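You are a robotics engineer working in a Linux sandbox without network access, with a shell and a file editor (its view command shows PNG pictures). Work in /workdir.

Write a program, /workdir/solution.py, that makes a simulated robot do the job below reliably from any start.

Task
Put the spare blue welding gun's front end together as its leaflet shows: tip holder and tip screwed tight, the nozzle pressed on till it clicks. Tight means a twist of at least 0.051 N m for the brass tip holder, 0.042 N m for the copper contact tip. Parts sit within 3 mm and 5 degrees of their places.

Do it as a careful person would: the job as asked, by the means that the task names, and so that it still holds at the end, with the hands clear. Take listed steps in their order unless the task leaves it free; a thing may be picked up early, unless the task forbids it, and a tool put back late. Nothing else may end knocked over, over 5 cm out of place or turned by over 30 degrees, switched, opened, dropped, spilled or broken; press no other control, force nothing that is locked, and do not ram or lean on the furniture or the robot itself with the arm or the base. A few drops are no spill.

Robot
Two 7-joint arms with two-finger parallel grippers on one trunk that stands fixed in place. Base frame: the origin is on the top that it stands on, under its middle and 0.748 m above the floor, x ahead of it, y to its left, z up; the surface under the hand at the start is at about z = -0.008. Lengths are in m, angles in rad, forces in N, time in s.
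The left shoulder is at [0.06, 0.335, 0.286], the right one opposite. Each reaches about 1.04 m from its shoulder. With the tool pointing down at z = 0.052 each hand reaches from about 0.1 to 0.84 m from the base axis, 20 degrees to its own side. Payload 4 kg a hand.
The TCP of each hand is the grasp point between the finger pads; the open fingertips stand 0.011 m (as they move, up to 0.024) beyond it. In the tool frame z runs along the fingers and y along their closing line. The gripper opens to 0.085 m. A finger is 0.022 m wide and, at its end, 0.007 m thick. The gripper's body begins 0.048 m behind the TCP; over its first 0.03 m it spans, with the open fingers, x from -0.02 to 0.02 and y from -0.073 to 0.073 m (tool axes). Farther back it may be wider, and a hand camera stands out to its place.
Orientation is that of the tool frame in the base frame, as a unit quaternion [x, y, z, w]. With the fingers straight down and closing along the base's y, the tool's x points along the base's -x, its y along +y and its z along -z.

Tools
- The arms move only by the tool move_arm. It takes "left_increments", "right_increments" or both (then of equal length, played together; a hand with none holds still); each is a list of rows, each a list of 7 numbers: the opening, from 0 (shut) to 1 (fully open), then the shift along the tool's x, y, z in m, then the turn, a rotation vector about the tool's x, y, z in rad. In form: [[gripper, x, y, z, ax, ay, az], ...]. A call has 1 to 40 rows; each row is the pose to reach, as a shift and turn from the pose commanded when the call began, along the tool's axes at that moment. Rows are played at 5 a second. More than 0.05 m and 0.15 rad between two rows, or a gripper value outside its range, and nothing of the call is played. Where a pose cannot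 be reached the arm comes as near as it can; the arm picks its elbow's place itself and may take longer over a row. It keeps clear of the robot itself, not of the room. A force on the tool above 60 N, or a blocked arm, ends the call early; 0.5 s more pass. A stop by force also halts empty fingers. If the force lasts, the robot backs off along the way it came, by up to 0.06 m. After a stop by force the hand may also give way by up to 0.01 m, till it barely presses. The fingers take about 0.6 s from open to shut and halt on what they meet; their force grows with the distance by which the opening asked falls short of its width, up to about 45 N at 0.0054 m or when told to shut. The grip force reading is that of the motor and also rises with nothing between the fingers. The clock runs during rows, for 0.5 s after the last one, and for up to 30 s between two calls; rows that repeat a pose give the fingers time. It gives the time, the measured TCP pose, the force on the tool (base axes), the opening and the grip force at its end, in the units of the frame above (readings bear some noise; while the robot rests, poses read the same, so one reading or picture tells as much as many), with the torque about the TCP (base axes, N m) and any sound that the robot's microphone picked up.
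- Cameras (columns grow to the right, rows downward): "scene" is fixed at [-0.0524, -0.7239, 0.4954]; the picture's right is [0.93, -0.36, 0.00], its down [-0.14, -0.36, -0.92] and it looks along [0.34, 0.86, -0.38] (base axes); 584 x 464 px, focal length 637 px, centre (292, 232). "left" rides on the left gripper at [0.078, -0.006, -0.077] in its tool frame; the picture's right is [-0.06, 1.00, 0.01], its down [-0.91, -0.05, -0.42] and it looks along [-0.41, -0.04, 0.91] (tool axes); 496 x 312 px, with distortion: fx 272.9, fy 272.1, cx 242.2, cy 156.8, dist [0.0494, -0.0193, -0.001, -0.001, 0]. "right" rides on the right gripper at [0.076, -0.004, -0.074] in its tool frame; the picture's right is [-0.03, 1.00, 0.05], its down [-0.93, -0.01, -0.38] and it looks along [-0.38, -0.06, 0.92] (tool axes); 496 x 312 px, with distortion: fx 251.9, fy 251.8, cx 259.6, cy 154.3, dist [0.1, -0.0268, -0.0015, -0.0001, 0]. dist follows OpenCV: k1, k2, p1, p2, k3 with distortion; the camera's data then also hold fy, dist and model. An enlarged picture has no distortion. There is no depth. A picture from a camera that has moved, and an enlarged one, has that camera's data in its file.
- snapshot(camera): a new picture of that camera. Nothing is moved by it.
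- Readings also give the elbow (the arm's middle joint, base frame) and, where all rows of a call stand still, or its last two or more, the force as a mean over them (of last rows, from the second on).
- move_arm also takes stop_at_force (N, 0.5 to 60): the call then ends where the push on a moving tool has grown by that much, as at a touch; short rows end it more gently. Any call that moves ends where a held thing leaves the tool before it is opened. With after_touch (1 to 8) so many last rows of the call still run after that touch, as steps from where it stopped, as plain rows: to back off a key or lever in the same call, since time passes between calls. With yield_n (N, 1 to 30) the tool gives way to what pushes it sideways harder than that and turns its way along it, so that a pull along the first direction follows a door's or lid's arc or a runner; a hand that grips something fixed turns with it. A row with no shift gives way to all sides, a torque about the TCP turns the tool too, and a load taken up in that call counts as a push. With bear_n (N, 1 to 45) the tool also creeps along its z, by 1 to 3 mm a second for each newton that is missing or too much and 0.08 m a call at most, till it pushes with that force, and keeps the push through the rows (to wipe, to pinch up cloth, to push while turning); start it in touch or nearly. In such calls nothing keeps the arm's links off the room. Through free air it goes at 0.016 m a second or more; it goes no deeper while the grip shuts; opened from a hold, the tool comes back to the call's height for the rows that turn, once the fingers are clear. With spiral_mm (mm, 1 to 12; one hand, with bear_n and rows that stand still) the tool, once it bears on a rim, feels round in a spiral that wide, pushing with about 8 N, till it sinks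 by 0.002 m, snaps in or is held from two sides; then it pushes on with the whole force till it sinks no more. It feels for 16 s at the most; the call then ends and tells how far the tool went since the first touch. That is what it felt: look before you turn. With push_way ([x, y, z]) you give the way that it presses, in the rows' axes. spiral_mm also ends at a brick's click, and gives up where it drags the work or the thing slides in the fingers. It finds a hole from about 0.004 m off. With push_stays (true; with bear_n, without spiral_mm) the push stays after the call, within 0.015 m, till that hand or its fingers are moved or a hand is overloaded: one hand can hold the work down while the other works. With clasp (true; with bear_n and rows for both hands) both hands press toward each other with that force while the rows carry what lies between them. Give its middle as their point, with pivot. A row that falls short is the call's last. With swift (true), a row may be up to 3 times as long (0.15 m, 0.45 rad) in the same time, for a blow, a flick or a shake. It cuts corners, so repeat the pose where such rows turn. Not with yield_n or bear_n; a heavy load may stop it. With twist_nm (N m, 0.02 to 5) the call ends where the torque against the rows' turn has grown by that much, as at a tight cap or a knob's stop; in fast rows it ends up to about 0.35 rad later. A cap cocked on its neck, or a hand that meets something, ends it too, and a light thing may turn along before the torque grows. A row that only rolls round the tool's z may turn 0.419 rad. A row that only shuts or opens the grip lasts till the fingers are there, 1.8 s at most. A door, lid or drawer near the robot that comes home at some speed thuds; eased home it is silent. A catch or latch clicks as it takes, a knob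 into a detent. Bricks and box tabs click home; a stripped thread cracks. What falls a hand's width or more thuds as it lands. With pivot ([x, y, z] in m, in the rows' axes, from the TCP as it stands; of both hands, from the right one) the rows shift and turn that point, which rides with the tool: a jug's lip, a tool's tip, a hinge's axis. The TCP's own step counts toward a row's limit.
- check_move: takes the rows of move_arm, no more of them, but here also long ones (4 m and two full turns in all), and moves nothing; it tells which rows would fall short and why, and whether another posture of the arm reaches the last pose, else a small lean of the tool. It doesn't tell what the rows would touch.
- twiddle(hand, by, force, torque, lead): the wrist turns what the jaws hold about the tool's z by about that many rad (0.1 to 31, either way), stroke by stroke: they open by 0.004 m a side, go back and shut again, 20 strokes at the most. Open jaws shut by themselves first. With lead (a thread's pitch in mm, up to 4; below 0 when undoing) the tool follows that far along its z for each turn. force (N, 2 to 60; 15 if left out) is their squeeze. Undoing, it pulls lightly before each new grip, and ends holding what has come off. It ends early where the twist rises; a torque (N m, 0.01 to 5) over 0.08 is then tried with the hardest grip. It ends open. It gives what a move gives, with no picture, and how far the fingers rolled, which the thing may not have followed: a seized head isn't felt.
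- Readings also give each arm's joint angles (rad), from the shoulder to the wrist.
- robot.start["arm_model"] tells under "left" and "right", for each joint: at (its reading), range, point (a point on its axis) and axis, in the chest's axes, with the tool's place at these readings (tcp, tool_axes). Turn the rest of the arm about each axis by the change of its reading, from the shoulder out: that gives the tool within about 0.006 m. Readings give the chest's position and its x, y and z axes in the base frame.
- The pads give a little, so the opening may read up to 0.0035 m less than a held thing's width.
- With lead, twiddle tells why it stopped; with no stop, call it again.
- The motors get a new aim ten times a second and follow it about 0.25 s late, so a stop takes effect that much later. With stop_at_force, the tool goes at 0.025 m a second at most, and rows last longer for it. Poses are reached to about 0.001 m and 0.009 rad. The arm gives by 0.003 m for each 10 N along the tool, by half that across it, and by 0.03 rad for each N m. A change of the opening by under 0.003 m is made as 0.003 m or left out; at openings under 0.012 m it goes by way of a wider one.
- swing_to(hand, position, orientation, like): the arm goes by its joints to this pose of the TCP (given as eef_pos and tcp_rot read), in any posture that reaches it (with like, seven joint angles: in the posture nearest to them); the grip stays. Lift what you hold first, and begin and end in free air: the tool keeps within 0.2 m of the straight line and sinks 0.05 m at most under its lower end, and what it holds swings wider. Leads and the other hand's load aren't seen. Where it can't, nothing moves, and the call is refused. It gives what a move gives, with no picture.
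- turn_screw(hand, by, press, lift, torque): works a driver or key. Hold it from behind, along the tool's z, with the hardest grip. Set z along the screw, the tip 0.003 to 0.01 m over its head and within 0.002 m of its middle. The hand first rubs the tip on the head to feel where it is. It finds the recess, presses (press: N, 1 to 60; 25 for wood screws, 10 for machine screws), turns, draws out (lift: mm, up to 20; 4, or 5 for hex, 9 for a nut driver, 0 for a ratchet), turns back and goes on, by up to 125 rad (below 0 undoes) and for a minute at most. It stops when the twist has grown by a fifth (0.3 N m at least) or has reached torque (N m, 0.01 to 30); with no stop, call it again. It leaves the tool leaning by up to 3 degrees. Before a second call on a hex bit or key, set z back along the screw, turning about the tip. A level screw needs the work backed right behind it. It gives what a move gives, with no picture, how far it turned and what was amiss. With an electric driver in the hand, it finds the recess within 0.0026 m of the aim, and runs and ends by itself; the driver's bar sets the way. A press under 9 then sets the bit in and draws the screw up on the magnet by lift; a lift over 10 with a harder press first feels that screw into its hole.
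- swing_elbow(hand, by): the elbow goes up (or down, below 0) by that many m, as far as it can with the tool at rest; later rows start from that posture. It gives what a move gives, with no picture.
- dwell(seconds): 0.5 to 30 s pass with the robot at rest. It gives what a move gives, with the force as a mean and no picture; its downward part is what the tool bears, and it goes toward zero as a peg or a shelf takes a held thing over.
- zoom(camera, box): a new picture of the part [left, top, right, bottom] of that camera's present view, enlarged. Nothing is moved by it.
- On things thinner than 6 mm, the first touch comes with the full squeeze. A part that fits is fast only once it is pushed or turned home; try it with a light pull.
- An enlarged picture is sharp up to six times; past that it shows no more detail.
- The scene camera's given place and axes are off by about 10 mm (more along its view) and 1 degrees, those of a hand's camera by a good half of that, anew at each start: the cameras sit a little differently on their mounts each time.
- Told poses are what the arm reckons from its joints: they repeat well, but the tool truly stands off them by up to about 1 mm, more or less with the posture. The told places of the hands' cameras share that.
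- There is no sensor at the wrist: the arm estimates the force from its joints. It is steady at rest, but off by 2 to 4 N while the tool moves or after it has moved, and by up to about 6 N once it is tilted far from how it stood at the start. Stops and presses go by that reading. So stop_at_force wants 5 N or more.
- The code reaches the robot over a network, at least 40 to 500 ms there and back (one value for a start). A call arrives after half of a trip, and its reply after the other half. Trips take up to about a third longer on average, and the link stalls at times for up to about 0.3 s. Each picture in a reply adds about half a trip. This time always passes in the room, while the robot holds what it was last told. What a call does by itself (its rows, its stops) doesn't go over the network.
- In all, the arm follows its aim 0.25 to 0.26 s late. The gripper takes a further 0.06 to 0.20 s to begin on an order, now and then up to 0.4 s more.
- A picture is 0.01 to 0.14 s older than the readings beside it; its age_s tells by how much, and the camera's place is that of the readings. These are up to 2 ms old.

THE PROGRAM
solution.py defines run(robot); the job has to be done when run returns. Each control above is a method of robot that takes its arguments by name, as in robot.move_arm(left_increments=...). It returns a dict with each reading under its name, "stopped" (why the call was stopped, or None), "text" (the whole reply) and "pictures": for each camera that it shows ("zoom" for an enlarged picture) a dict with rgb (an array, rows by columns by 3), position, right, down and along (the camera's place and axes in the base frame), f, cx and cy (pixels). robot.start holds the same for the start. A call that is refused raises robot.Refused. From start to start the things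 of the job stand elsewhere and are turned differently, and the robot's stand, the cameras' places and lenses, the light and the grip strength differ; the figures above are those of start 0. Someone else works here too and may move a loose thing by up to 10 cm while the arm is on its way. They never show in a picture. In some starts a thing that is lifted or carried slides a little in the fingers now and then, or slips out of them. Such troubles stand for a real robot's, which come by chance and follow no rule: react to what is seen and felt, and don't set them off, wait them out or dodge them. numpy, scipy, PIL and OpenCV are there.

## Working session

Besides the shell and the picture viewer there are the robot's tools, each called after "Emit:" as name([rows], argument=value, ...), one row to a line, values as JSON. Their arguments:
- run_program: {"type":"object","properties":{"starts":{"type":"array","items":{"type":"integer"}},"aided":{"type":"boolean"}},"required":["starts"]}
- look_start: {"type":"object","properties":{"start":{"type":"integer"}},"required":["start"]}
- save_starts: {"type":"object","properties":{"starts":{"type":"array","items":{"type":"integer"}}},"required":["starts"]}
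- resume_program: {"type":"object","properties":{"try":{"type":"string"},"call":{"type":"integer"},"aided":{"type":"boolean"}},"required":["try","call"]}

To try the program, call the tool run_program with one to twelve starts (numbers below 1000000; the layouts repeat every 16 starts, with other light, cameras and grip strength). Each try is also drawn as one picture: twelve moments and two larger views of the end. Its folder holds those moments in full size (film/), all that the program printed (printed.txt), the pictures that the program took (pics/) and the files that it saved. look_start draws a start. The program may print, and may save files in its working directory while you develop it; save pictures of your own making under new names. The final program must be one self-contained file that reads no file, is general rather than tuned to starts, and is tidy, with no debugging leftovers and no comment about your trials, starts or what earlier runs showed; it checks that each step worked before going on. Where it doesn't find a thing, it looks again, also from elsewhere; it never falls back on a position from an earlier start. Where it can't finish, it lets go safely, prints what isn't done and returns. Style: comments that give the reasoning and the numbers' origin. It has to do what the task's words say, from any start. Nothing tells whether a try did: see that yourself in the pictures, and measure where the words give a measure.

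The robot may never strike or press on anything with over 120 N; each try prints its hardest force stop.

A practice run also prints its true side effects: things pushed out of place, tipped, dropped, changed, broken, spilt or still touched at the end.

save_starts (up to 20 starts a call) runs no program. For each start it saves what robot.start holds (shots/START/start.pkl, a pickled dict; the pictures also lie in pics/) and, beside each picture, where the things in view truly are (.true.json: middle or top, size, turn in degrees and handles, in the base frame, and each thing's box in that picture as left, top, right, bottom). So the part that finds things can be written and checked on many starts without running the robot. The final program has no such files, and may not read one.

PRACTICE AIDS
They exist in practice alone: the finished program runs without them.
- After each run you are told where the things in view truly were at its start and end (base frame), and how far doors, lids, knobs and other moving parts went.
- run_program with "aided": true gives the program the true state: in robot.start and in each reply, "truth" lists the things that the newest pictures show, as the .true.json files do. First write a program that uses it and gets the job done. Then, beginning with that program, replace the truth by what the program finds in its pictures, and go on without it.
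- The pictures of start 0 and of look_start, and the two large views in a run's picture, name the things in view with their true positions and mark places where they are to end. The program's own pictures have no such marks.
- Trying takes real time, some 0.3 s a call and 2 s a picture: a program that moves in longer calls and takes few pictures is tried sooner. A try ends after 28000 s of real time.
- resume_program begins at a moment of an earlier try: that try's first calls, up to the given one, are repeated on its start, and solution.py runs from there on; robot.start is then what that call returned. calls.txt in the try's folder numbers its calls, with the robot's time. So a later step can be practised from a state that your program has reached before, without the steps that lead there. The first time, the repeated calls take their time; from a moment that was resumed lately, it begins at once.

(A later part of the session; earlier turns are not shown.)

```bash
cd /workdir && cat src/p3_hand.py src/p5_gun.py
```

```text
# ---------------------------------------------------------------- the hands
FULL_OPENING = 85 * MM
WRIST = 0.31    # from the TCP back to the joint that bends the wrist


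def fingertip(width):
    """How far the fingertips stand beyond the TCP: they swing on 57 mm links, 24 mm out at the most."""
    return 24.2 * MM - 57.2 * MM + np.sqrt((57.2 * MM) ** 2 - (width / 2 - 5.75 * MM) ** 2)


def pad_outline(width):
    """The pads' straight edges that face the hand's camera, in the tool frame.

    The corners (mm from the inner face and from the fingertip) were measured in enlarged pictures:
    the grey flank's four sides, then the rubber's end and its far side.
    """
    flank = [(11.7, 1.53, -38.1), (11.44, 1.58, -3.8), (11.44, 6.64, -3.8), (11.7, 6.59, -38.1)]
    edges = [(flank[k - 1], flank[k], 24 if k % 2 else 12) for k in range(4)]
    edges += [((11.42, 0.02, -0.56), (-10.44, 0.02, -0.72), 16), ((-10.42, 0.02, -4), (-10.16, -0.03, -38.2), 24)]
    points = np.vstack([a + np.linspace(0.12, 0.88, n)[:, None] * np.subtract(b, a) for a, b, n in edges])
    points = points * MM + [0, width / 2, fingertip(width)]
    tangents = np.vstack([np.tile(unit(np.subtract(b, a)), (n, 1)) for a, b, n in edges])
    return np.vstack([points, points * [1, -1, 1]]), np.vstack([tangents, tangents * [1, -1, 1]])


def told_camera(picture):
    left, _, right = np.linalg.svd(np.c_[picture['right'], picture['down'], picture['along']])
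    return np.array(picture['position']), left @ right


class Link:
    """The robot, its latest readings, and the sounds that it has picked up."""

    def __init__(self, robot):
        self.robot, self.readings, self.sounds = robot, robot.start, ''

    def call(self, control, **arguments):
        try:
            self.readings = getattr(self.robot, control)(**arguments)
        except self.robot.Refused as refusal:
            raise Trouble(f'{control} was refused: {refusal}') from None
        self.sounds += str(self.readings.get('heard') or '')
        return self.readings


class Hand:
    """One arm with its gripper and camera."""

    def __init__(self, link, name):
        self.link, self.name = link, name
        start = link.robot.start
        model, chest = start['arm_model'][name], np.array(start['chest axes'])
        self.rest, self.limits = np.array(model['at']), np.array(model['range'])
        self.joint_points = start['chest position'] + np.array(model['point']) @ chest
        self.joint_axes = unit(np.array(model['axis']) @ chest)
        self.rest_pose = (start['chest position'] + np.array(model['tcp']) @ chest,
                          (np.array(model['tool_axes']) @ chest).T)
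        self.shoulder, self.denied = self.joint_points[1], []    # denied: poses that the arm failed to get to
        self.opening, self.aim, self.load, self.grey = self.width, self.pose, None, np.ones(3)
        self.lens = start['pictures'].get(name) or link.robot.snapshot(camera=name)['pictures'][name]
        position, rotation = self.pose
        eye, axes = told_camera(self.lens)
        self.told_mount = self.mount = ((eye - position) @ rotation, rotation.T @ axes)

    def reading(self, key):
        return np.array(self.link.readings[f'{self.name}_{key}'], float)

    @property
    def pose(self):
        return self.reading('eef_pos'), Rotation.from_quat(self.reading('tcp_rot')).as_matrix()

    @property
    def width(self):
        return float(self.reading('width'))

    # -- kinematics

    def forward(self, joints):
        """The TCP's pose at these joint angles, and each joint's point and axis."""
        rotation, shift, points, axes = np.eye(3), np.zeros(3), [], []
        turns = turn(self.joint_axes * (joints - self.rest)[:, None])
        for point, axis, joint_turn in zip(self.joint_points, self.joint_axes, turns):
            points.append(rotation @ point + shift)
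            axes.append(rotation @ axis)
            shift = shift + rotation @ (point - joint_turn @ point)
            rotation = rotation @ joint_turn
        return rotation @ self.rest_pose[0] + shift, rotation @ self.rest_pose[1], np.array(points), np.array(axes)

    def posture(self, position, rotation, margin=0.08, joints=None):
        """Joint angles for a pose with the elbow straight up, or None where a joint nears its limit.

        Always taking this posture keeps the elbow off the bench, and makes the arm's own error,
        which changes with the posture, the same when it looks at a place and when it works there.
        """
        if joints is None:
            wrist = position - WRIST * rotation[:, 2] - self.shoulder
            joints = np.array([azimuth_of(wrist) * self.joint_axes[0, 2], 0.4, 0, 1.7, 0, 1.0, 0])
            _, now, _, axes = self.forward(joints)
            joints[6] = np.arctan2(np.cross(now[:, 0], rotation[:, 0]) @ axes[6], now[:, 0] @ rotation[:, 0])
        for _ in range(30):
            place, now, points, axes = self.forward(joints)
            error = np.r_[position - place, 0.3 * turn_vector(rotation @ now.T)]
            if np.abs(error).max() < 0.2 * MM:
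                joints = (joints + np.pi) % (2 * np.pi) - np.pi
                inside = (joints > self.limits[:, 0] + margin) & (joints < self.limits[:, 1] - margin)
                return joints if inside.all() else None
            rates = np.r_[np.cross(axes, place - points).T, 0.3 * axes.T]
            rates[:, 2] = 0
            step = rates.T @ np.linalg.solve(rates @ rates.T + 1e-4 * np.eye(6), error)
            joints = joints + step / max(1, 2 * np.abs(step).max())
        return None

    def boxes(self, width, between=0.0):
        """The hand's bulk in the tool frame, one box a row: x and y limits, front z, and the room wished.

        From the fingertips back: pads, their backing, inner links, knuckles, outer links, palm, the
        gripper's base, the box opposite the camera, the camera and the wrist (mm, from pictures).
        Every box runs back to the wrist joint, so it also covers the way in along the fingers.
        between is the width that stays free between the pads as they close.
        """
        half, inner, (x, y, z) = width / 2 / MM, between / 2 / MM, self.mount[0] / MM
        fingers = [(-11, 11, *sorted((side * inner, side * (half + thick))), front, wish)
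                   for thick, front, wish in ((7, 24.2, 3), (13, 18, 4)) for side in (-1, 1)]
        even = [(20, half + 22, -6, 8), (14, half + 32, -14, 10), (20, half + 42, -27, 12), (21, 73, -42, 12),
                (40, 40, -96, 15)]
        odd = [(-54, 0, -35, 35, -78, 15), (0, x + 24, y - 20, y + 20, z + 3, 15), (-50, 80, -50, 50, -130, 20)]
        return np.array(fingers + [(-a, a, -b, b, front, wish) for a, b, front, wish in even] + odd) * MM

    # -- motion

    def rows_to(self, position, rotation, step, hold):
        here, axes = self.aim
        change = np.r_[(position - here) @ axes, turn_vector(axes.T @ rotation)]
        count = max(1, np.linalg.norm(change[:3]) / step, np.linalg.norm(change[3:]) / 0.13)
        count = min(int(np.ceil(count)), 40 - hold)
        grip = float(np.clip(self.opening / FULL_OPENING, 0, 1))
        return [[grip, *(change * min(k / count, 1)).tolist()] for k in range(1, count + hold + 1)]

    def move(self, position=None, rotation=None, opening=None, step=25 * MM, hold=1, **options):
        """Go in a straight line. Rows count from the commanded pose, so that is what is kept track of."""
        position = self.aim[0] if position is None else np.array(position, float)
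        rotation = self.aim[1] if rotation is None else rotation
        if opening is not None:
            self.opening = opening
        rows = self.rows_to(position, rotation, step, hold)
        reply = self.link.call('move_arm', **{f'{self.name}_increments': rows}, **options)
        strayed = np.linalg.norm(self.pose[0] - position) > 5 * MM
        self.aim = self.pose if reply['stopped'] or strayed or 'bear_n' in options else (position, rotation)
        self.check_load()
        return reply

    def stages(self, first, last):
        """Postures that lead from the first to the last, so near each other that the tool goes almost straight.

        A plain swing would bulge far ahead, toward the wall; these are drawn back to where its ends are.
        """
        def front(joints):
            place, axes = self.forward(joints)[:2]
            return place[0] + max(-WRIST * axes[0, 2], 0)

        stages = np.linspace(first, last, int(np.abs(last - first)[:6].max() / 0.75) + 2)
        # Nearer than 0.45 m the hand would not get past its own shoulder.
        limit = max(front(first), front(last), 0.45)
        for joints in stages[1:-1]:
            place, axes = self.forward(joints)[:2]
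            drawn = self.posture(place - AHEAD * max(front(joints) - limit, 0), axes, 0.0, joints)
            if drawn is not None and np.abs(drawn - joints).max() < 1.2:
                joints[:] = drawn
        return stages

    def swing(self, position, rotation):
        """Go by the joints."""
        stages = self.stages(self.reading('joint angles'), self.posture(position, rotation, margin=0.0))[1:]
        poses = [self.forward(joints)[:2] for joints in stages[:-1]] + [(position, rotation)]
        for joints, (place, axes) in zip(stages, poses):
            reply = self.link.call('swing_to', hand=self.name, position=place.tolist(), like=joints.tolist(),
                                   orientation=Rotation.from_matrix(axes).as_quat().tolist())
            self.aim = self.pose if reply['stopped'] else (place, axes)
            self.check_load()
            if np.linalg.norm(self.pose[0] - place) > 10 * MM:
                raise Trouble('the arm was stopped on its way')

    def check_load(self):
        if self.load and self.width < self.opening + 1.2 * MM:
            self.load = None
            raise Lost('it slipped out of the fingers', self.pose[0])

    # -- camera

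    def camera_at(self, position, rotation):
        return position + rotation @ self.mount[0], rotation @ self.mount[1]

    def stand_off(self, target, rotation, distance, row=-0.2):
        """The TCP position from which the camera sees target, a little off its axis, away from the fingers."""
        eye, axes = self.camera_at(np.zeros(3), rotation)
        return target - eye - distance * axes @ unit(np.array([0, row, 1.0]))

    def look(self, target, reach):
        """A picture that shows at least reach (m) all round target, as far as the lens allows."""
        eye, axes = self.camera_at(*self.pose)
        seen, size = (target - eye) @ axes, np.array(self.lens['rgb'].shape[1::-1], float)
        half = size / 2 * np.clip(2 * reach * self.lens['f'] / seen[2] / size[1], 1 / 6, 1)
        middle = np.array([self.lens['cx'], self.lens['cy']]) + self.lens['f'] * seen[:2] / seen[2]
        middle = np.clip(middle, half, size - half)
        box = [*(middle - half).tolist(), *(middle + half).tolist()]
        picture = self.link.robot.zoom(camera=self.name, box=box)['pictures']['zoom']
        eye, axes = told_camera(picture)
        rotation = axes @ self.told_mount[1].T
        return View(picture, *self.camera_at(eye - rotation @ self.told_mount[0], rotation), self.grey)

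    def calibrate(self):
        """Find the camera's true seat, and its colour cast, from its view of the grey finger pads.

        The told seat is off by a centimetre or two, but the parts have under a millimetre of play.
        Tells whether the pads' outline was found.
        """
        views = {}
        for width, reach in ((20 * MM, 30 * MM), (50 * MM, 34 * MM), (FULL_OPENING, 50 * MM)):
            self.move(opening=width, hold=5)
            views[self.look(self.pose[0] + self.pose[1] @ [0.005, 0, 0.005], reach)] = self.width
        mount, support = fit_mount(views, self.told_mount)
        if support > 0.7:
            view, width = next(iter(views.items()))
            self.mount = view.position, view.rotation = mount
            flanks = grid([11 * MM], np.array([-1, 1]) * (width / 2 + 4 * MM), np.arange(-8, 18) * MM)
            self.grey = np.median(sample(view.rgb.astype(np.float32), view.project(flanks[view.shows(flanks)])), 0)
        return support > 0.7


def fit_mount(views, told):
    """The camera's pose in the tool frame that lays the pads' outline on these views (view: opening)."""
    eye, axes = told
    for shifts, blur in ((grid(span(30, 1.5), span(24, 1), span(48, 2)), 2.5),
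                         (grid(span(5, 0.5), span(1, 0.25), span(10, 0.5)), 1.0)):
        eyes, total = eye + shifts * MM, 0
        for view, width in views.items():
            view.position, view.rotation = eye, axes
            points, tangents = (a[::4] for a in pad_outline(width))
            uv = view.project(points + (eye - eyes)[:, None])
            total = total + view.agreement(uv, view.normals(points, tangents), blur).mean(1)
        eye = eyes[total.argmax()]
    for view in views:
        view.position = eye

    def outline_of(x, view):
        points, tangents = (a @ turn(x[3:]).T for a in pad_outline(views[view]))
        return points + x[:3], tangents, lambda d: points + x[:3] + d[:3] + np.cross(d[3:], points)

    x, support = fit_edges(outline_of, views, [5 * MM] * 3 + [0.03] * 3, FINE)
    return ((eye - x[:3]) @ turn(x[3:]), turn(x[3:]).T @ axes), support


# ---------------------------------------------------------------- finding the gun

def blue_patches(view):
    """Middle and direction of each blue patch that is about as large as the gun's handle (110 x 35 mm)."""
    blue = view.tints[..., 2] + view.tints[..., 1] / 2 < -0.35
    # The clamp's strap cuts the handle in two, so pieces up to 30 mm apart count as one.
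    gap = int(30 * MM * view.f / view.position[2]) | 1
    labels, count = ndimage.label(cv2.dilate(blue.astype(np.uint8), np.ones((gap, gap), np.uint8)))
    for label in range(1, count + 1):
        points = view.on_level(np.argwhere(blue & (labels == label))[:, ::-1], 0.05)
        if len(points) > 60:
            spreads, directions = np.linalg.eigh(np.cov(points.T))
            if 12 * MM < np.sqrt(spreads[2]) < 60 * MM and 5 * MM < np.sqrt(spreads[1]) < 25 * MM:
                yield points.mean(0), directions[:, 2]


def look_down(arms, spot, reach, azimuth=0.0, spread=60 * MM):
    """Four views of a spot from high up: first the one from over it, where the hand stays, and three from round it."""
    shifts = np.vstack([spread * heading(0.4 + np.arange(3) * 2 * np.pi / 3), np.zeros(3)])
    hands = sorted(arms.hands, key=lambda hand: abs(hand.shoulder[1] - spot[1]) - 0.4 * (hand in arms.at_work))
    limit = arms.bench.limit if arms.bench else 0.6
    for pitch, hand in product((0, 0.25, -0.25, 0.45, -0.45, -0.65), hands):
        rotation = turn([0, pitch, 0]) @ tool_frame(azimuth)
        middle = hand.stand_off(spot, rotation, arms.HIGH + 0.08 - spot[2], row=-0.25) * [1, 1, 0] + UP * arms.HIGH
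        # With the wrist right over the shoulder, a small step would whip the whole arm round.
        aside = np.linalg.norm((middle - WRIST * rotation[:, 2] - hand.shoulder)[:2]) > spread + 0.12
        front = middle[0] + spread + max(0.11, 0.08 - WRIST * rotation[0, 2])
        if aside and front < limit and all(hand.posture(middle + shift, rotation, 0.2) is not None for shift in shifts):
            arms.travel(hand, middle + shifts[0], rotation)
            views = []
            for shift in shifts:
                hand.move(middle + shift, opening=FULL_OPENING, step=40 * MM, hold=2)
                views.insert(0, hand.look(spot, reach))
            return views
    return []


def neck_beside(arms, handle, direction):
    """Look for the brass neck off either end of a blue patch.

    Gives its rough pose, the kit's rough size, the handle's place and the views, or None.
    """
    views = look_down(arms, handle + UP * 0.05, 0.12, (azimuth_of(direction) % np.pi) - np.pi / 2, 80 * MM)
    if not views:
        return None
    handle, direction = min(blue_patches(views[0]), key=lambda patch: np.linalg.norm(patch[0] - handle),
                            default=(handle, direction))
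    places = grid(np.r_[-150:-55:2.5, 57.5:151:2.5], span(35, 2.5), [95, 105, 115, 125]) * MM
    feet = handle * [1, 1, 0] + places @ turn(UP * azimuth_of(direction)).T
    scores = np.mean([outline_scores(NECK, view, feet, UP, 1.2 * MM) for view in views], 0)
    found = []
    for index in peaks(feet, scores, 10 * MM, 6):
        for size in (0.93, 1.0, 1.07):
            near = feet[index] + UP * NECK.height / 2 + grid(span(3, 0.75), span(3, 0.75), span(10, 2)) * MM
            found.append((*best_pose(NECK.scaled(size), views, near, [UP], 0.5 * MM), size))
    pose, score, size = max(found, key=lambda entry: entry[1])
    note('neck rough', pose.foot, score, size)
    return (pose, size, handle, views) if score > 0.25 else None


def find_gun(arms):
    """Calibrate both cameras, then try the blue things in view. The leaflet with its prints stands farthest."""
    uncalibrated, tried = list(arms.hands), []
    for ahead, aside, azimuth in ((0.36, 0.25, 0.0), (0.30, 0.42, 0.4), (0.48, 0.2, -0.3)):
        patches = []
        for hand in arms.hands:
            side = np.sign(hand.shoulder[1])
            arms.travel(hand, np.array([ahead, side * aside, 0.38]), tool_frame(side * azimuth, 0.08), alone=False)
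            if hand in uncalibrated and hand.calibrate():
                uncalibrated.remove(hand)
            patches += blue_patches(hand.look(hand.pose[0] * [1, 1, 0], 1.0))
        arms.at_work = list(arms.hands)
        if uncalibrated:
            continue
        tried.clear()
        for handle, direction in sorted(patches, key=lambda patch: np.hypot(patch[0][0], 0.4 * patch[0][1])):
            if all(np.linalg.norm(handle - other) > 0.04 for other in tried):
                tried.append(handle)
                found = neck_beside(arms, handle, direction)
                if found:
                    return found
    raise Trouble('the cameras did not find the finger pads' if uncalibrated else 'the blue gun was not found')


def measure_gun(arms):
    """Find the gun and measure its neck from close by. Gives the bench and the hand best placed to work there."""
    neck, size, handle, overview = find_gun(arms)
    arms.bench = rough = Bench(neck, size, handle)
    rough.take_in(overview)
    # The arms are at their most nimble about 0.47 m from the shoulder, half way through their reach.
    hand = min(arms.hands, key=lambda hand: max(abs(np.linalg.norm((place - hand.shoulder)[:2]) - 0.47)
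                                                for place in (neck.foot, rough.middle)))
    rotation, views = tool_frame(azimuth_of(neck.foot - hand.shoulder)), []
    arms.travel(hand, neck.at(0.1), rotation)
    for shift in ((0, 50, 0), (0, -50, 0), (45, 0, 0)):
        hand.move(neck.at(0.1) + rotation @ shift * MM, opening=FULL_OPENING, hold=2)
        views.append(hand.look(neck.at(20 * MM), 30 * MM))
    near = neck.at(NECK.height / 2) + grid(span(4, 0.8), span(4, 0.8), span(12, 1)) * MM
    neck, _, size = max(((*best_pose(NECK.scaled(size), views, near, [UP], 0.4 * MM), size)
                         for size in 1 + span(0.12, 0.02)), key=lambda entry: entry[1])
    neck, factor, support = fit_solid(NECK.scaled(size), views, neck, size=0.03)
    note('neck', neck.foot, size * factor, support)
    if support < 0.35:
        raise Trouble("the gun's neck could not be measured")
    arms.bench = Bench(neck, size * factor, handle)
    arms.bench.take_in(overview)
    return arms.bench, hand
```

```bash
cd /workdir && cat src/p6_survey.py src/p7_grasp.py
```

```text
# ---------------------------------------------------------------- surveying the bench

def edge_cloud(views, level):
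    """Points in space on the edges that all views agree on, found by trying level after level."""
    def texture(view):
        image = np.log(view.rgb.astype(np.float32) + 20)
        return cv2.GaussianBlur(image, (0, 0), 1.0) - cv2.GaussianBlur(image, (0, 0), 3.0)

    first, textures = views[0], [texture(view) for view in views]
    gx, gy = first.slopes
    strength = np.sqrt((gx * gx + gy * gy).sum(2))
    ridge = (strength >= cv2.dilate(strength, np.ones((1, 3)))) | (strength >= cv2.dilate(strength, np.ones((3, 1))))
    # A faint edge near a strong one, such as a thing's shadow, would be given that one's height.
    edge = ridge & (strength > 6) & (strength > 0.7 * cv2.dilate(strength, np.ones((5, 5))))
    edge &= strength > 0.35 * cv2.dilate(strength, np.ones((21, 21)))
    # Even steps in 1 / distance are even steps in the picture: about a third of a pixel.
    heights = first.position[2] - 1 / np.linspace(*1 / (first.position[2] - level - np.array([-0.012, 0.22])), 240)
    corners = (grid([0, 1], [0, 1]) * first.size).astype(np.float32)
    energy = cv2.blur(np.abs(textures[0]).sum(2), (7, 7))[edge]
    misfits = []
    for height in heights:
        total = 0
        for view, other in zip(views[1:], textures[1:]):
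            warp = cv2.getPerspectiveTransform(view.project(first.on_level(corners, height)).astype(np.float32), corners)
            total = total + cv2.absdiff(cv2.warpPerspective(other, warp, tuple(first.size)), textures[0])
        misfits.append(cv2.blur(cv2.transform(total, np.ones((1, 3))), (7, 7))[edge] / (energy * (len(views) - 1)))
    misfits = np.array(misfits)
    best, least = misfits.argmin(0), misfits.min(0)
    rival = np.where(np.abs(np.arange(len(heights))[:, None] - best) > 8, misfits, np.inf).min(0)
    sure = (least < 0.6) & (least < 0.65 * rival)
    points = first.on_level(np.argwhere(edge)[sure, ::-1], heights[best[sure]])
    points = points[points[:, 2] > level + 4 * MM]
    # Chance matches come alone; a true edge has company.
    points = points[cKDTree(points).query_ball_point(points, 4 * MM, return_length=True) >= 5]
    cell = np.where(points[:, 2:] > level + 0.07, 12 * MM, 3 * MM)
    return points[np.unique(np.round(points / cell) * cell, axis=0, return_index=True)[1]]


def find_board(views, bench):
    """The square board that the picture's edges suit best, and the share of its rim that is on edges."""
    height, half = bench.level + BOARD_HEIGHT * bench.scale, np.full(2, BOARD_SIDE * bench.scale / 2)
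    middle = views[0].on_level(views[0].size / 2, height)
    step, options = half[0] / 50, []
    steps = span(0.21, step)
    for azimuth in np.radians(np.arange(0, 90, 1.5)):
        frame = turn(UP * azimuth)
        places = (middle + grid(steps, steps, [0]) @ frame.T).reshape(len(steps), len(steps), 3)
        along = views[0].agreement(views[0].project(places), views[0].normals(middle, frame[:, 0]), 1.5)
        sides = [np.roll(cv2.blur(np.maximum(sign * along, 0), size), shift, axis)
                 for sign, size, axis in ((1, (1, 101), 1), (-1, (101, 1), 0)) for shift in (-50, 50)]
        # Roots, so that four faint sides beat two glaring ones.
        score = np.sqrt(np.maximum(sides, 0)).mean(0)[50:-50, 50:-50]
        options.append((score.max(), Slab(places[50:-50, 50:-50].reshape(-1, 3)[score.argmax()], azimuth, half)))
    return max(options, key=lambda option: option[0])[1].fitted(views)


def lying_axes(solid, azimuths):
    """The axes of a solid on its side: it tips till its middle is lowest."""
    rise = min(span(0.25, 0.005), key=solid.middle_height)
    return heading(azimuths) * np.sqrt(1 - rise ** 2) + UP * rise


def busy_pixels(view):
    """Every other pixel that has edges of several directions round it; bare wood and straight rims have none."""
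    field = view.edge_field(0.5)
    strength = np.linalg.norm(field, axis=2, keepdims=True)
    blur = 7 * MM * view.pixels_per_metre(view.on_level(view.size / 2, 0))
    near = cv2.GaussianBlur(np.dstack([strength, field]) * strength, (0, 0), blur)
    uv = grid(np.arange(8, view.size[0] - 8, 2), np.arange(8, view.size[1] - 8, 2))
    return uv[sample(near[..., 0] - np.hypot(near[..., 1], near[..., 2]), uv) > 0.015]


def likeness(part, view):
    """Two maps: how well each pixel's colour suits the part (0 to 1), and how much it counts. Glare tells nothing."""
    low, high = np.array(part.colour).T
    excess = np.maximum(np.maximum(low - view.tints, view.tints - high), 0) / [0.2, 0.07, 0.08]
    suits = np.exp(-(excess ** 2).sum(2) / 2)
    glare = (view.rgb.max(2) > 215) | (view.tints[..., 0] > 1.1)
    return np.dstack([suits, np.maximum(suits, ~glare)]).astype(np.float32)


def colour_share(colours, uv):
    """The share of these pixel places (the last axis but one) that have the colour, by the maps of likeness."""
    suits, counts = np.moveaxis(sample(colours, uv).mean(-2), -1, 0)
    return suits / np.maximum(counts, 0.5)


def stands_out(solid, view, colours, pose):
    """The share of the part's colour on a solid at this pose, and by how much that is more than just beside it."""
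    uv = view.project(skin(solid, pose))
    outward = heading(np.arange(24) * np.pi / 12)[:, :2]
    beside = uv[(uv @ outward.T).argmax(0)] + outward * 3 * MM * view.pixels_per_metre(pose.foot)
    share = colour_share(colours, view.project(solid.wall(pose)))
    return share, max(share - colour_share(colours, beside), 0)


def inner_edges(solid, view, pose):
    """How well the rims that lie inside the solid's silhouette are seen; 1 where there are hardly any."""
    points, tangents = solid.placed_outline(pose, view.position)
    uv, pixels = view.project(points), view.pixels_per_metre(pose.foot)
    sides = ConvexHull(uv).equations
    inner = (uv @ sides[:, :2].T + sides[:, 2]).max(1) < -1.5 * MM * pixels
    seen = view.agreement(uv, view.normals(points, tangents), 0.3 * MM * pixels)
    return seen[inner].mean() if inner.mean() > 0.2 else 1.0


def passes_for(part, view, pose):
    """Whether the thing at this pose in an enlarged view has the part's outline, colour and finish."""
    solid, points = part.solid, part.solid.wall(pose)
    outline = outline_scores(solid, view, pose.foot[None], pose.axis, 0.3 * MM)[0]
    uv = view.project(solid.crown(pose) if part.ceramic else points)
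    colour = colour_share(likeness(part, view), uv)
    note('confirm', part.name, 0, outline, colour, inner_edges(solid, view, pose), pose.at(solid.height / 2), pose.axis, truth_gap(part, pose))
    # Any disc or hole of the right size has a tube's silhouette, but not its bore.
    if len(solid.bore) and inner_edges(solid, view, pose) < 0.25:
        return False
    if part.ceramic:
        # Its lit side is evenly white, where steel of the same size has glints and dark streaks.
        return outline > 0.33 and colour > 0.7 and np.ptp(np.percentile(sample(view.tints[..., 0], uv), [15, 85])) < 0.2
    if part.coiled:
        # Its slanting ends blur its outline, and any grey block has its colour; edges all over its wall give it away.
        normals = view.normals(points, unit(np.cross(pose.axis, points - pose.foot)))
        coils = view.agreement(uv, normals, 0.6 * MM * view.pixels_per_metre(pose.foot)).mean()
        return outline > 0.27 and colour > 0.55 and coils > 0.3
    return outline > 0.33 and colour > 0.45


def sightings(part, views, bench):
    """Poses in which these views may show the part, standing or lying, each with a score, the best first."""
    solid, first, found = part.solid, views[0], []
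    colours = [likeness(part, view) for view in views]
    uv = busy_pixels(first)
    uv = uv[sample(cv2.blur(colours[0][..., 0], (21, 21)), uv) > 0.1]
    floors = bench.level + np.array([0, PLATE_HEIGHT, BOARD_HEIGHT]) * bench.scale
    lying = lying_axes(solid, np.radians(np.arange(0, 180 if part.reversible else 360, 12)))
    standing = np.array([UP] if part.reversible or part.sunk else [UP, -UP])
    for axes, sunk in ((standing, part.sunk), (lying, 0)) if len(uv) else ():
        heights = floors + solid.middle_height(axes[0, 2]) - sunk
        middles, scores = first.on_level(uv, heights.mean()), []
        for axis in axes:
            feet = middles - axis * solid.height / 2
            walls = first.project(feet[:, None] + solid.wall(Pose(np.zeros(3), axis))[::5])
            scores.append((outline_scores(solid, first, feet, axis, 0.9 * MM) + 0.1) * colour_share(colours[0], walls))
        scores = np.array(scores)
        # One view can't tell on which floor a thing is, nor a flat ring from a tall one; all four can.
        for index in peaks(middles, scores.max(0), 6 * MM, 12):
            near = np.vstack([first.on_level(uv[index] + grid(span(3, 0.75), span(3, 0.75)), z) for z in heights])
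            turned = axes if axes is standing else turn(UP * span(0.14, 0.07)[:, None]) @ axes[scores[:, index].argmax()]
            pose, score = best_pose(solid, views, near, turned, 0.4 * MM)
            share, contrast = np.mean([stands_out(solid, *seen, pose) for seen in zip(views, colours)], 0)
            found.append(((score + 0.2 * contrast) * share, pose))
    return sorted(found, key=lambda sighting: -sighting[0])


def refine(solid, views, pose, shifts, tilt):
    """Search round a pose, coarsely and then finely. Gives the best pose and its score.

    A body on a flat floor either stands or lies, so another slant has to fit clearly better to be believed.
    """
    def resting(axis, reach, step):
        if abs(pose.axis[2]) > 0.7:
            return [UP * np.sign(pose.axis[2])]
        return lying_axes(solid, azimuth_of(axis) + span(reach, step / 2))

    options = []
    for axes_round, merit in ((resting, 1.15), (axes_near, 1.0))[:2 if tilt else 1]:
        rough, _ = best_pose(solid, views, pose.at(solid.height / 2) + shifts, axes_round(pose.axis, tilt, 0.15), 0.6 * MM)
        near = rough.at(solid.height / 2) + grid(span(1.2, 0.4), span(1.2, 0.4), span(2.4, 0.6)) * MM
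        fine, score = best_pose(solid, views, near, axes_round(rough.axis, 0.1, 0.05), 0.2 * MM)
        options.append((merit * score, fine, score))
    return max(options, key=lambda option: option[0])[1:]


def scan(arms, spot, azimuth=0.0, afresh=False):
    """Look down on a spot and enter the clutter, the board and the missing parts there on the bench.

    afresh: something has moved, so what was known of the parts in view no longer counts.
    """
    bench = arms.bench
    views = look_down(arms, spot * [1, 1, 0] + UP * bench.level, 0.135, azimuth)
    if not views:
        return
    bench.take_in(views)
    if bench.board is None or afresh:
        board, support = find_board(views, bench)
        if support * views[0].shows(board.rim()[0]).mean() > 0.52:
            bench.board = board
            bench.fit_pegs(views, 20 * MM, 0.8 * MM)
    hand = arms.at_work[0]
    for part, pose in list(bench.places.items()):
        if afresh and in_all(views, pose.foot, 25):
            del bench.places[part]
            confirm(part, [pose], views, hand, bench)
    # The spring has no colour of its own and passes for any ring, so it gets what the others leave.
    for part in sorted(bench.loose, key=lambda part: part.coiled):
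        poses = [] if part in bench.places else [pose for score, pose in sightings(part, views, bench) if score > 0.13]
        middles = np.reshape([pose.at(part.solid.height / 2) for pose in poses], (-1, 3))
        ranks = [-np.inf if bench.taken(middle) or bench.doubts(part, middle) else -k for k, middle in enumerate(middles)]
        for index in peaks(middles, ranks, 10 * MM, 4):
            there = np.flatnonzero(np.linalg.norm((middles - middles[index])[:, :2], axis=1) < 10 * MM)
            if confirm(part, [poses[k] for k in there[:3]], views, hand, bench):
                break


def confirm(part, poses, views, hand, bench):
    """Enlarge a place where a part may be in one of these poses, and enter it if it bears the closer look."""
    solid = part.solid
    middle = poses[0].at(solid.height / 2)
    close = hand.look(middle, 30 * MM + solid.height / 3)
    shifts = grid(span(2, 1), span(2, 1), span(6, 2)) * MM @ frame_round(unit(middle - close.position)).T
    pose, _ = max((refine(solid, [close, close, *views[1:]], pose, shifts, 0.45) for pose in poses), key=lambda fit: fit[1])
    if passes_for(part, close, pose) and part.floor(pose) > bench.level - 7 * MM:
        bench.places[part] = pose
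    return part in bench.places


# ---------------------------------------------------------------- choosing a grip
# The fingers always close along a level line. A part that is held by its sides then has its axis in
# the tool's x-z plane, and some lean of the tool sets it upright, whether it stood or lay before.

PAD = grid([-11, 11], [0], [-13, 24.2]) * MM    # its corners, in the tool frame
LEANS = np.radians([0, 8, -8, 18, -18, 28, -28, 38, -38, 48, 58])    # any more, and camera or wrist meet the bench
CLEARANCE = 4 * MM     # between each open pad and the part
LIFT = 22 * MM         # straight up, this frees the nozzle from its 16 mm peg and the tip from its hole
STAND_BACK = 50 * MM   # from the grip, along the fingers, for the last look at a part
DETOUR = 3.0           # the cost of a grip that doesn't serve at the neck, so that the part must be taken twice


@dataclass(frozen=True, eq=False)
class Grasp:
    hand: Hand
    position: np.ndarray
    rotation: np.ndarray
    pose: Pose         # of the part, counted from the end that is to go onto the neck first
    width: float       # of the part between the pads
    opening: float
    direct: bool       # whether the part can go onto the neck in this grip

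    def hover(self, part):
        """The TCP's place with the fingertips well short of the part."""
        nearest = ((skin(part.solid, self.pose) - self.position) @ self.rotation[:, 2]).min()
        return self.position - self.rotation[:, 2] * (STAND_BACK + max(10 * MM - nearest, 0))


def pad_reach(held):
    """The height, on a held part, of the pads' lowest corner."""
    return ((PAD - held.foot) @ held.axis).min()


def release_height(part, held):
    """Where on the neck a part is let go. Pads that reach beyond a ring stop short of the one below."""
    return part.seat + part.proud + max(1.5 * MM - pad_reach(held), 0)


def upright_lean(axis):
    """The lean of the tool that sets this axis (in the tool frame) upright."""
    return np.arctan2(axis[0], -axis[2])


def resting_lean(part, axis):
    """The tool's lean for setting down a part with this axis in the tool frame, and by how much it will tip when let go."""
    if abs(axis[1]) > 0.7:
        return 0.0, 0.0
    slant = np.arccos(lying_axes(part.solid, 0.0)[2])
    leans = (upright_lean(axis) + np.array([slant, -slant] + [0] * (not part.sunk)) + np.pi) % (2 * np.pi) - np.pi
    possible = np.clip(leans, LEANS.min(), LEANS.max())
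    return min(zip(possible, np.abs(leans - possible)), key=lambda option: 0.1 * abs(option[0]) + option[1])


def detour(part, axis):
    return DETOUR + 3 * resting_lean(part, axis)[1]


def holds(part, axis, stretch):
    """Poses of a part with this axis in which the pads hold that stretch of its side, or else its ends.

    Each comes with a cost that is near 0 for a firm, central hold.
    """
    if stretch:
        length, centre = stretch[1] - stretch[0], np.mean(stretch)
        contacts = np.linspace(-length / 2, length / 2, 40)[:, None] * axis
    else:
        radius, centre = part.solid.outer[[0, -1], 0].min() - 0.5 * MM, part.solid.height / 2
        contacts, length = heading(np.arange(40) * np.pi / 20) @ frame_round(axis).T * radius, 2 * np.pi * radius
    middles = grid(span(14, 2), [0], np.arange(6, 34, 1.0)) * MM
    x, _, z = np.moveaxis(middles[:, None] + contacts, 2, 0)
    # A contact counts from 1 mm inside the pad's border, and fully from 4 mm.
    inside = np.minimum(11 * MM - np.abs(x), 24 * MM - z)
    gripped = np.clip((inside - 1 * MM) / (3 * MM), 0, 1).mean(1) * length
    costs = 4 * MM / np.clip(gripped, 1 * MM, 18 * MM) + 1.5 * (gripped < 2.3 * MM)
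    costs += 15 * np.abs(middles[:, 0]) - 2 * middles[:, 2]
    options = [(costs[k], Pose(middles[k] - axis * centre, axis)) for k in np.flatnonzero(gripped > 1.2 * MM)]
    return [option for option in options if stretch != part.flank or pad_reach(option[1]) >= part.keep]


def crowding(room):
    """The cost of having only this share of the room wished; it rises steeply where the hand may brush something."""
    return 2.5 * (1 - room) ** 2 + 8 * max(0.3 - room, 0) if room > 0.03 else np.inf


def strain(hand, space, positions, rotation):
    """A cost for working at these places that grows toward the joints' limits; infinite out of reach."""
    postures = [hand.posture(position, rotation) for position in positions]
    if any(joints is None or not space.clears_forearm(hand, joints) for joints in postures):
        return np.inf
    if any(np.linalg.norm(positions[-1] - place) < 0.04 and np.abs(rotation - axes).max() < 0.15 for place, axes in hand.denied):
        return np.inf
    postures = np.array(postures)
    spare = np.minimum(postures - hand.limits[:, 0], hand.limits[:, 1] - postures).min()
    # With the wrist straight, its first and last joints line up and a small move needs a large turn of both.
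    spare = min(spare, np.abs(postures[:, 5]).min())
    return 2 * max(0.3 - spare, 0) + 0.04 * np.abs(postures[0, [4, 6]]).sum() + 0.2 * np.ptp(postures, axis=0).max()


def viewing_place(neck, stack, rotation, front):
    """The TCP's place from which the camera sees a stack past the hand, which reaches that far beyond the TCP."""
    depth = front + abs(rotation[2, 2]) * stack.height / 2 + stack.radius + 20 * MM
    return neck.at(stack.height / 2) - rotation @ [(5 + 20 * max(rotation[2, 0], 0)) * MM, 0, depth]


def plan_mounting(arms, hand, part, held):
    """The cost and the tool's azimuth of the best way to put a part, held like that, on the neck."""
    bench, lean, best = arms.bench, upright_lean(held.axis), (np.inf, None)
    space, boxes = arms.space(hand, without=NECK), bulk(hand, 2 * part.solid.radius, (part, held))
    for azimuth in np.arange(24) * np.pi / 12 if abs(lean) < 1.9 else ():
        rotation = tool_frame(azimuth, lean)
        places = [bench.neck.at(height) - rotation @ held.foot
                  for height in (release_height(part, held), bench.stack.height + 15 * MM)]
        places.append(viewing_place(bench.neck, bench.stack, rotation, boxes[-1, 4]))
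        room = min(space.room(hand.boxes(2 * (part.solid.radius + CLEARANCE)), place, rotation) for place in places)
        cost = 0.25 * abs(lean) + max(1 - room, 0)
        if room > 0.3 and cost < best[0]:
            best = min(best, (cost + strain(hand, space, places, rotation), azimuth), key=lambda option: option[0])
    return best


def grasp_options(part, pose, hands, settled):
    """Ways to grip a part, whatever stands round it: a cost, the firmest grasp of that kind, and the TCP's place."""
    solid, floor = part.solid, part.floor(pose)
    ways_up = [pose, Pose(pose.at(solid.height), -pose.axis)][:1 + (part.reversible and pose.axis[2] < 0.7)]
    azimuths = azimuth_of(pose.axis) + np.arange(24) * np.pi / 12
    for azimuth, lean, way, stretch in product(azimuths, LEANS, ways_up, {part.flank, part.widest, ()}):
        rotation = tool_frame(azimuth, lean)
        axis = way.axis @ rotation
        along, across = abs(axis[1]), np.hypot(axis[0], axis[2])
        skew, width = (along, 2 * solid.radius_at(np.mean(stretch))) if stretch else (across, solid.height)
        if skew > 0.3 or width > FULL_OPENING / 2:
            continue
        grips = [(cost, way.foot - rotation @ held.foot) for cost, held in holds(part, axis, stretch)]
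        grips = [(cost, position) for cost, position in grips if position[2] + (PAD @ rotation[2]).min() > floor]
        direct = stretch == part.flank
        base = 0.25 * abs(lean) + 2 * skew + (0 if direct else detour(part, axis))
        for (rank, hand), clearance in product(enumerate(hands if grips else ()), (CLEARANCE, CLEARANCE / 2)):
            opening = 2 * solid.radius * across + solid.height * along + 2 * clearance
            grasp = Grasp(hand, min(grips, key=lambda grip: grip[0])[1], rotation, way, width, opening, direct)
            anew = settled is not None and (rank or np.linalg.norm(turn_vector(settled.T @ rotation)) > 0.13)
            for cost, position in grips:
                yield base + 0.15 * rank + 0.6 * (clearance < CLEARANCE) + 0.4 * anew + cost, grasp, position


def plan_grasp(arms, part, pose, hands, settled=None):
    """The best grasp of a part, or None. Of the hands, the first is preferred; so is the rotation settled on before."""
    spaces = {hand: arms.space(hand, without=part) for hand in hands}
    mountings, efforts, least, best = {}, {}, np.inf, None
    # The costs that take long to work out are added only for options that may still win.
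    for cost, grasp, position in sorted(grasp_options(part, pose, hands, settled), key=lambda option: option[0]):
        if cost >= least:
            break
        hand, rotation, space = grasp.hand, grasp.rotation, spaces[grasp.hand]
        if grasp not in efforts:
            held = grasp.pose.seen_from(grasp.position, rotation)
            key = grasp.direct and (hand, round(upright_lean(held.axis) / 0.1))
            if key not in mountings:
                mounting = plan_mounting(arms, hand, part, held)[0] if grasp.direct else 0
                mountings[key] = mounting if mounting < DETOUR else detour(part, held.axis)
            efforts[grasp] = mountings[key], strain(hand, space, [grasp.position, grasp.hover(part)], rotation)
        cost += sum(efforts[grasp])
        boxes, room = hand.boxes(grasp.opening, grasp.width) if cost < least else None, 1.0
        for place in (position, position + UP * LIFT):
            if cost + crowding(room) < least:
                room = min(room, space.room(boxes, place, rotation))
        if cost + crowding(room) < least:
            least = cost + crowding(room)
            best = replace(grasp, position=position, direct=grasp.direct and efforts[grasp][0] < DETOUR)
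            noted = room
    if best: note('grasp', part.name, best.hand.name, 'cost', least, 'room', noted, 'w', best.width, best.opening, 'az', azimuth_of(best.rotation[:, 0]), 'lean', np.arcsin(best.rotation[2, 0]), 'mid', (pose.at(part.solid.height / 2) - best.position) @ best.rotation * 1e3, best.direct)
    return best


def plan_overhead(arms, height):
    """The hand and the upright rotation that suit work on the neck up to that height best."""
    neck, options = arms.bench.neck, []
    for hand in arms.hands:
        rotation = tool_frame(azimuth_of(neck.foot - hand.shoulder))
        cost = strain(hand, arms.space(hand), [neck.at(height - 0.04), neck.at(height)], rotation)
        options.append((cost + 0.5 * (hand not in arms.at_work), hand, rotation))
    return min(options, key=lambda option: option[0])[1:]


def free_places(arms, hand):
    """Poses of the TCP, best first, that set the held part on bare bench."""
    bench, (part, held) = arms.bench, hand.load
    space, boxes = arms.space(hand), hand.boxes(hand.width + 2.5 * CLEARANCE)
    # The hand grows wider toward the wrist, so the taller a thing is, the farther it has to be.
    reaches = space.radii + 0.5 * np.minimum(space.points[:, 2] - bench.level, 0.14)
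    gaps = np.array([(np.linalg.norm(space.points[:, :2] - spot[:2], axis=1) - reaches).min() for spot in bench.seen])
    merits = np.minimum(gaps, 0.06) - 0.1 * np.linalg.norm(bench.seen - bench.middle, axis=1) - (bench.seen[:, 0] < 0.12)
    lean = resting_lean(part, held.axis)[0]
    for index, swivel in product(peaks(bench.seen, merits, 0.05, 8), np.radians([0, 45, -45, 90, -90, 135, -135, 180])):
        spot = bench.seen[index] + UP * bench.level
        rotation = tool_frame(azimuth_of(spot - hand.shoulder) + swivel, lean)
        middle = spot + UP * part.solid.middle_height((rotation @ held.axis)[2])
        position = middle - rotation @ held.at(part.solid.height / 2)
        # Pads that reach lower than the part stop at the bench, and leave it that little way to settle.
        position[2] = max(position[2], bench.level + 1 * MM - (PAD @ rotation[2]).min())
        if (gaps[index] > 5 * MM + part.solid.height / 2 and space.room(boxes, position + UP * 5 * MM, rotation) > 0.8
                and strain(hand, space, [position, position + UP * 0.06], rotation) < 0.4):
            yield position, rotation
```

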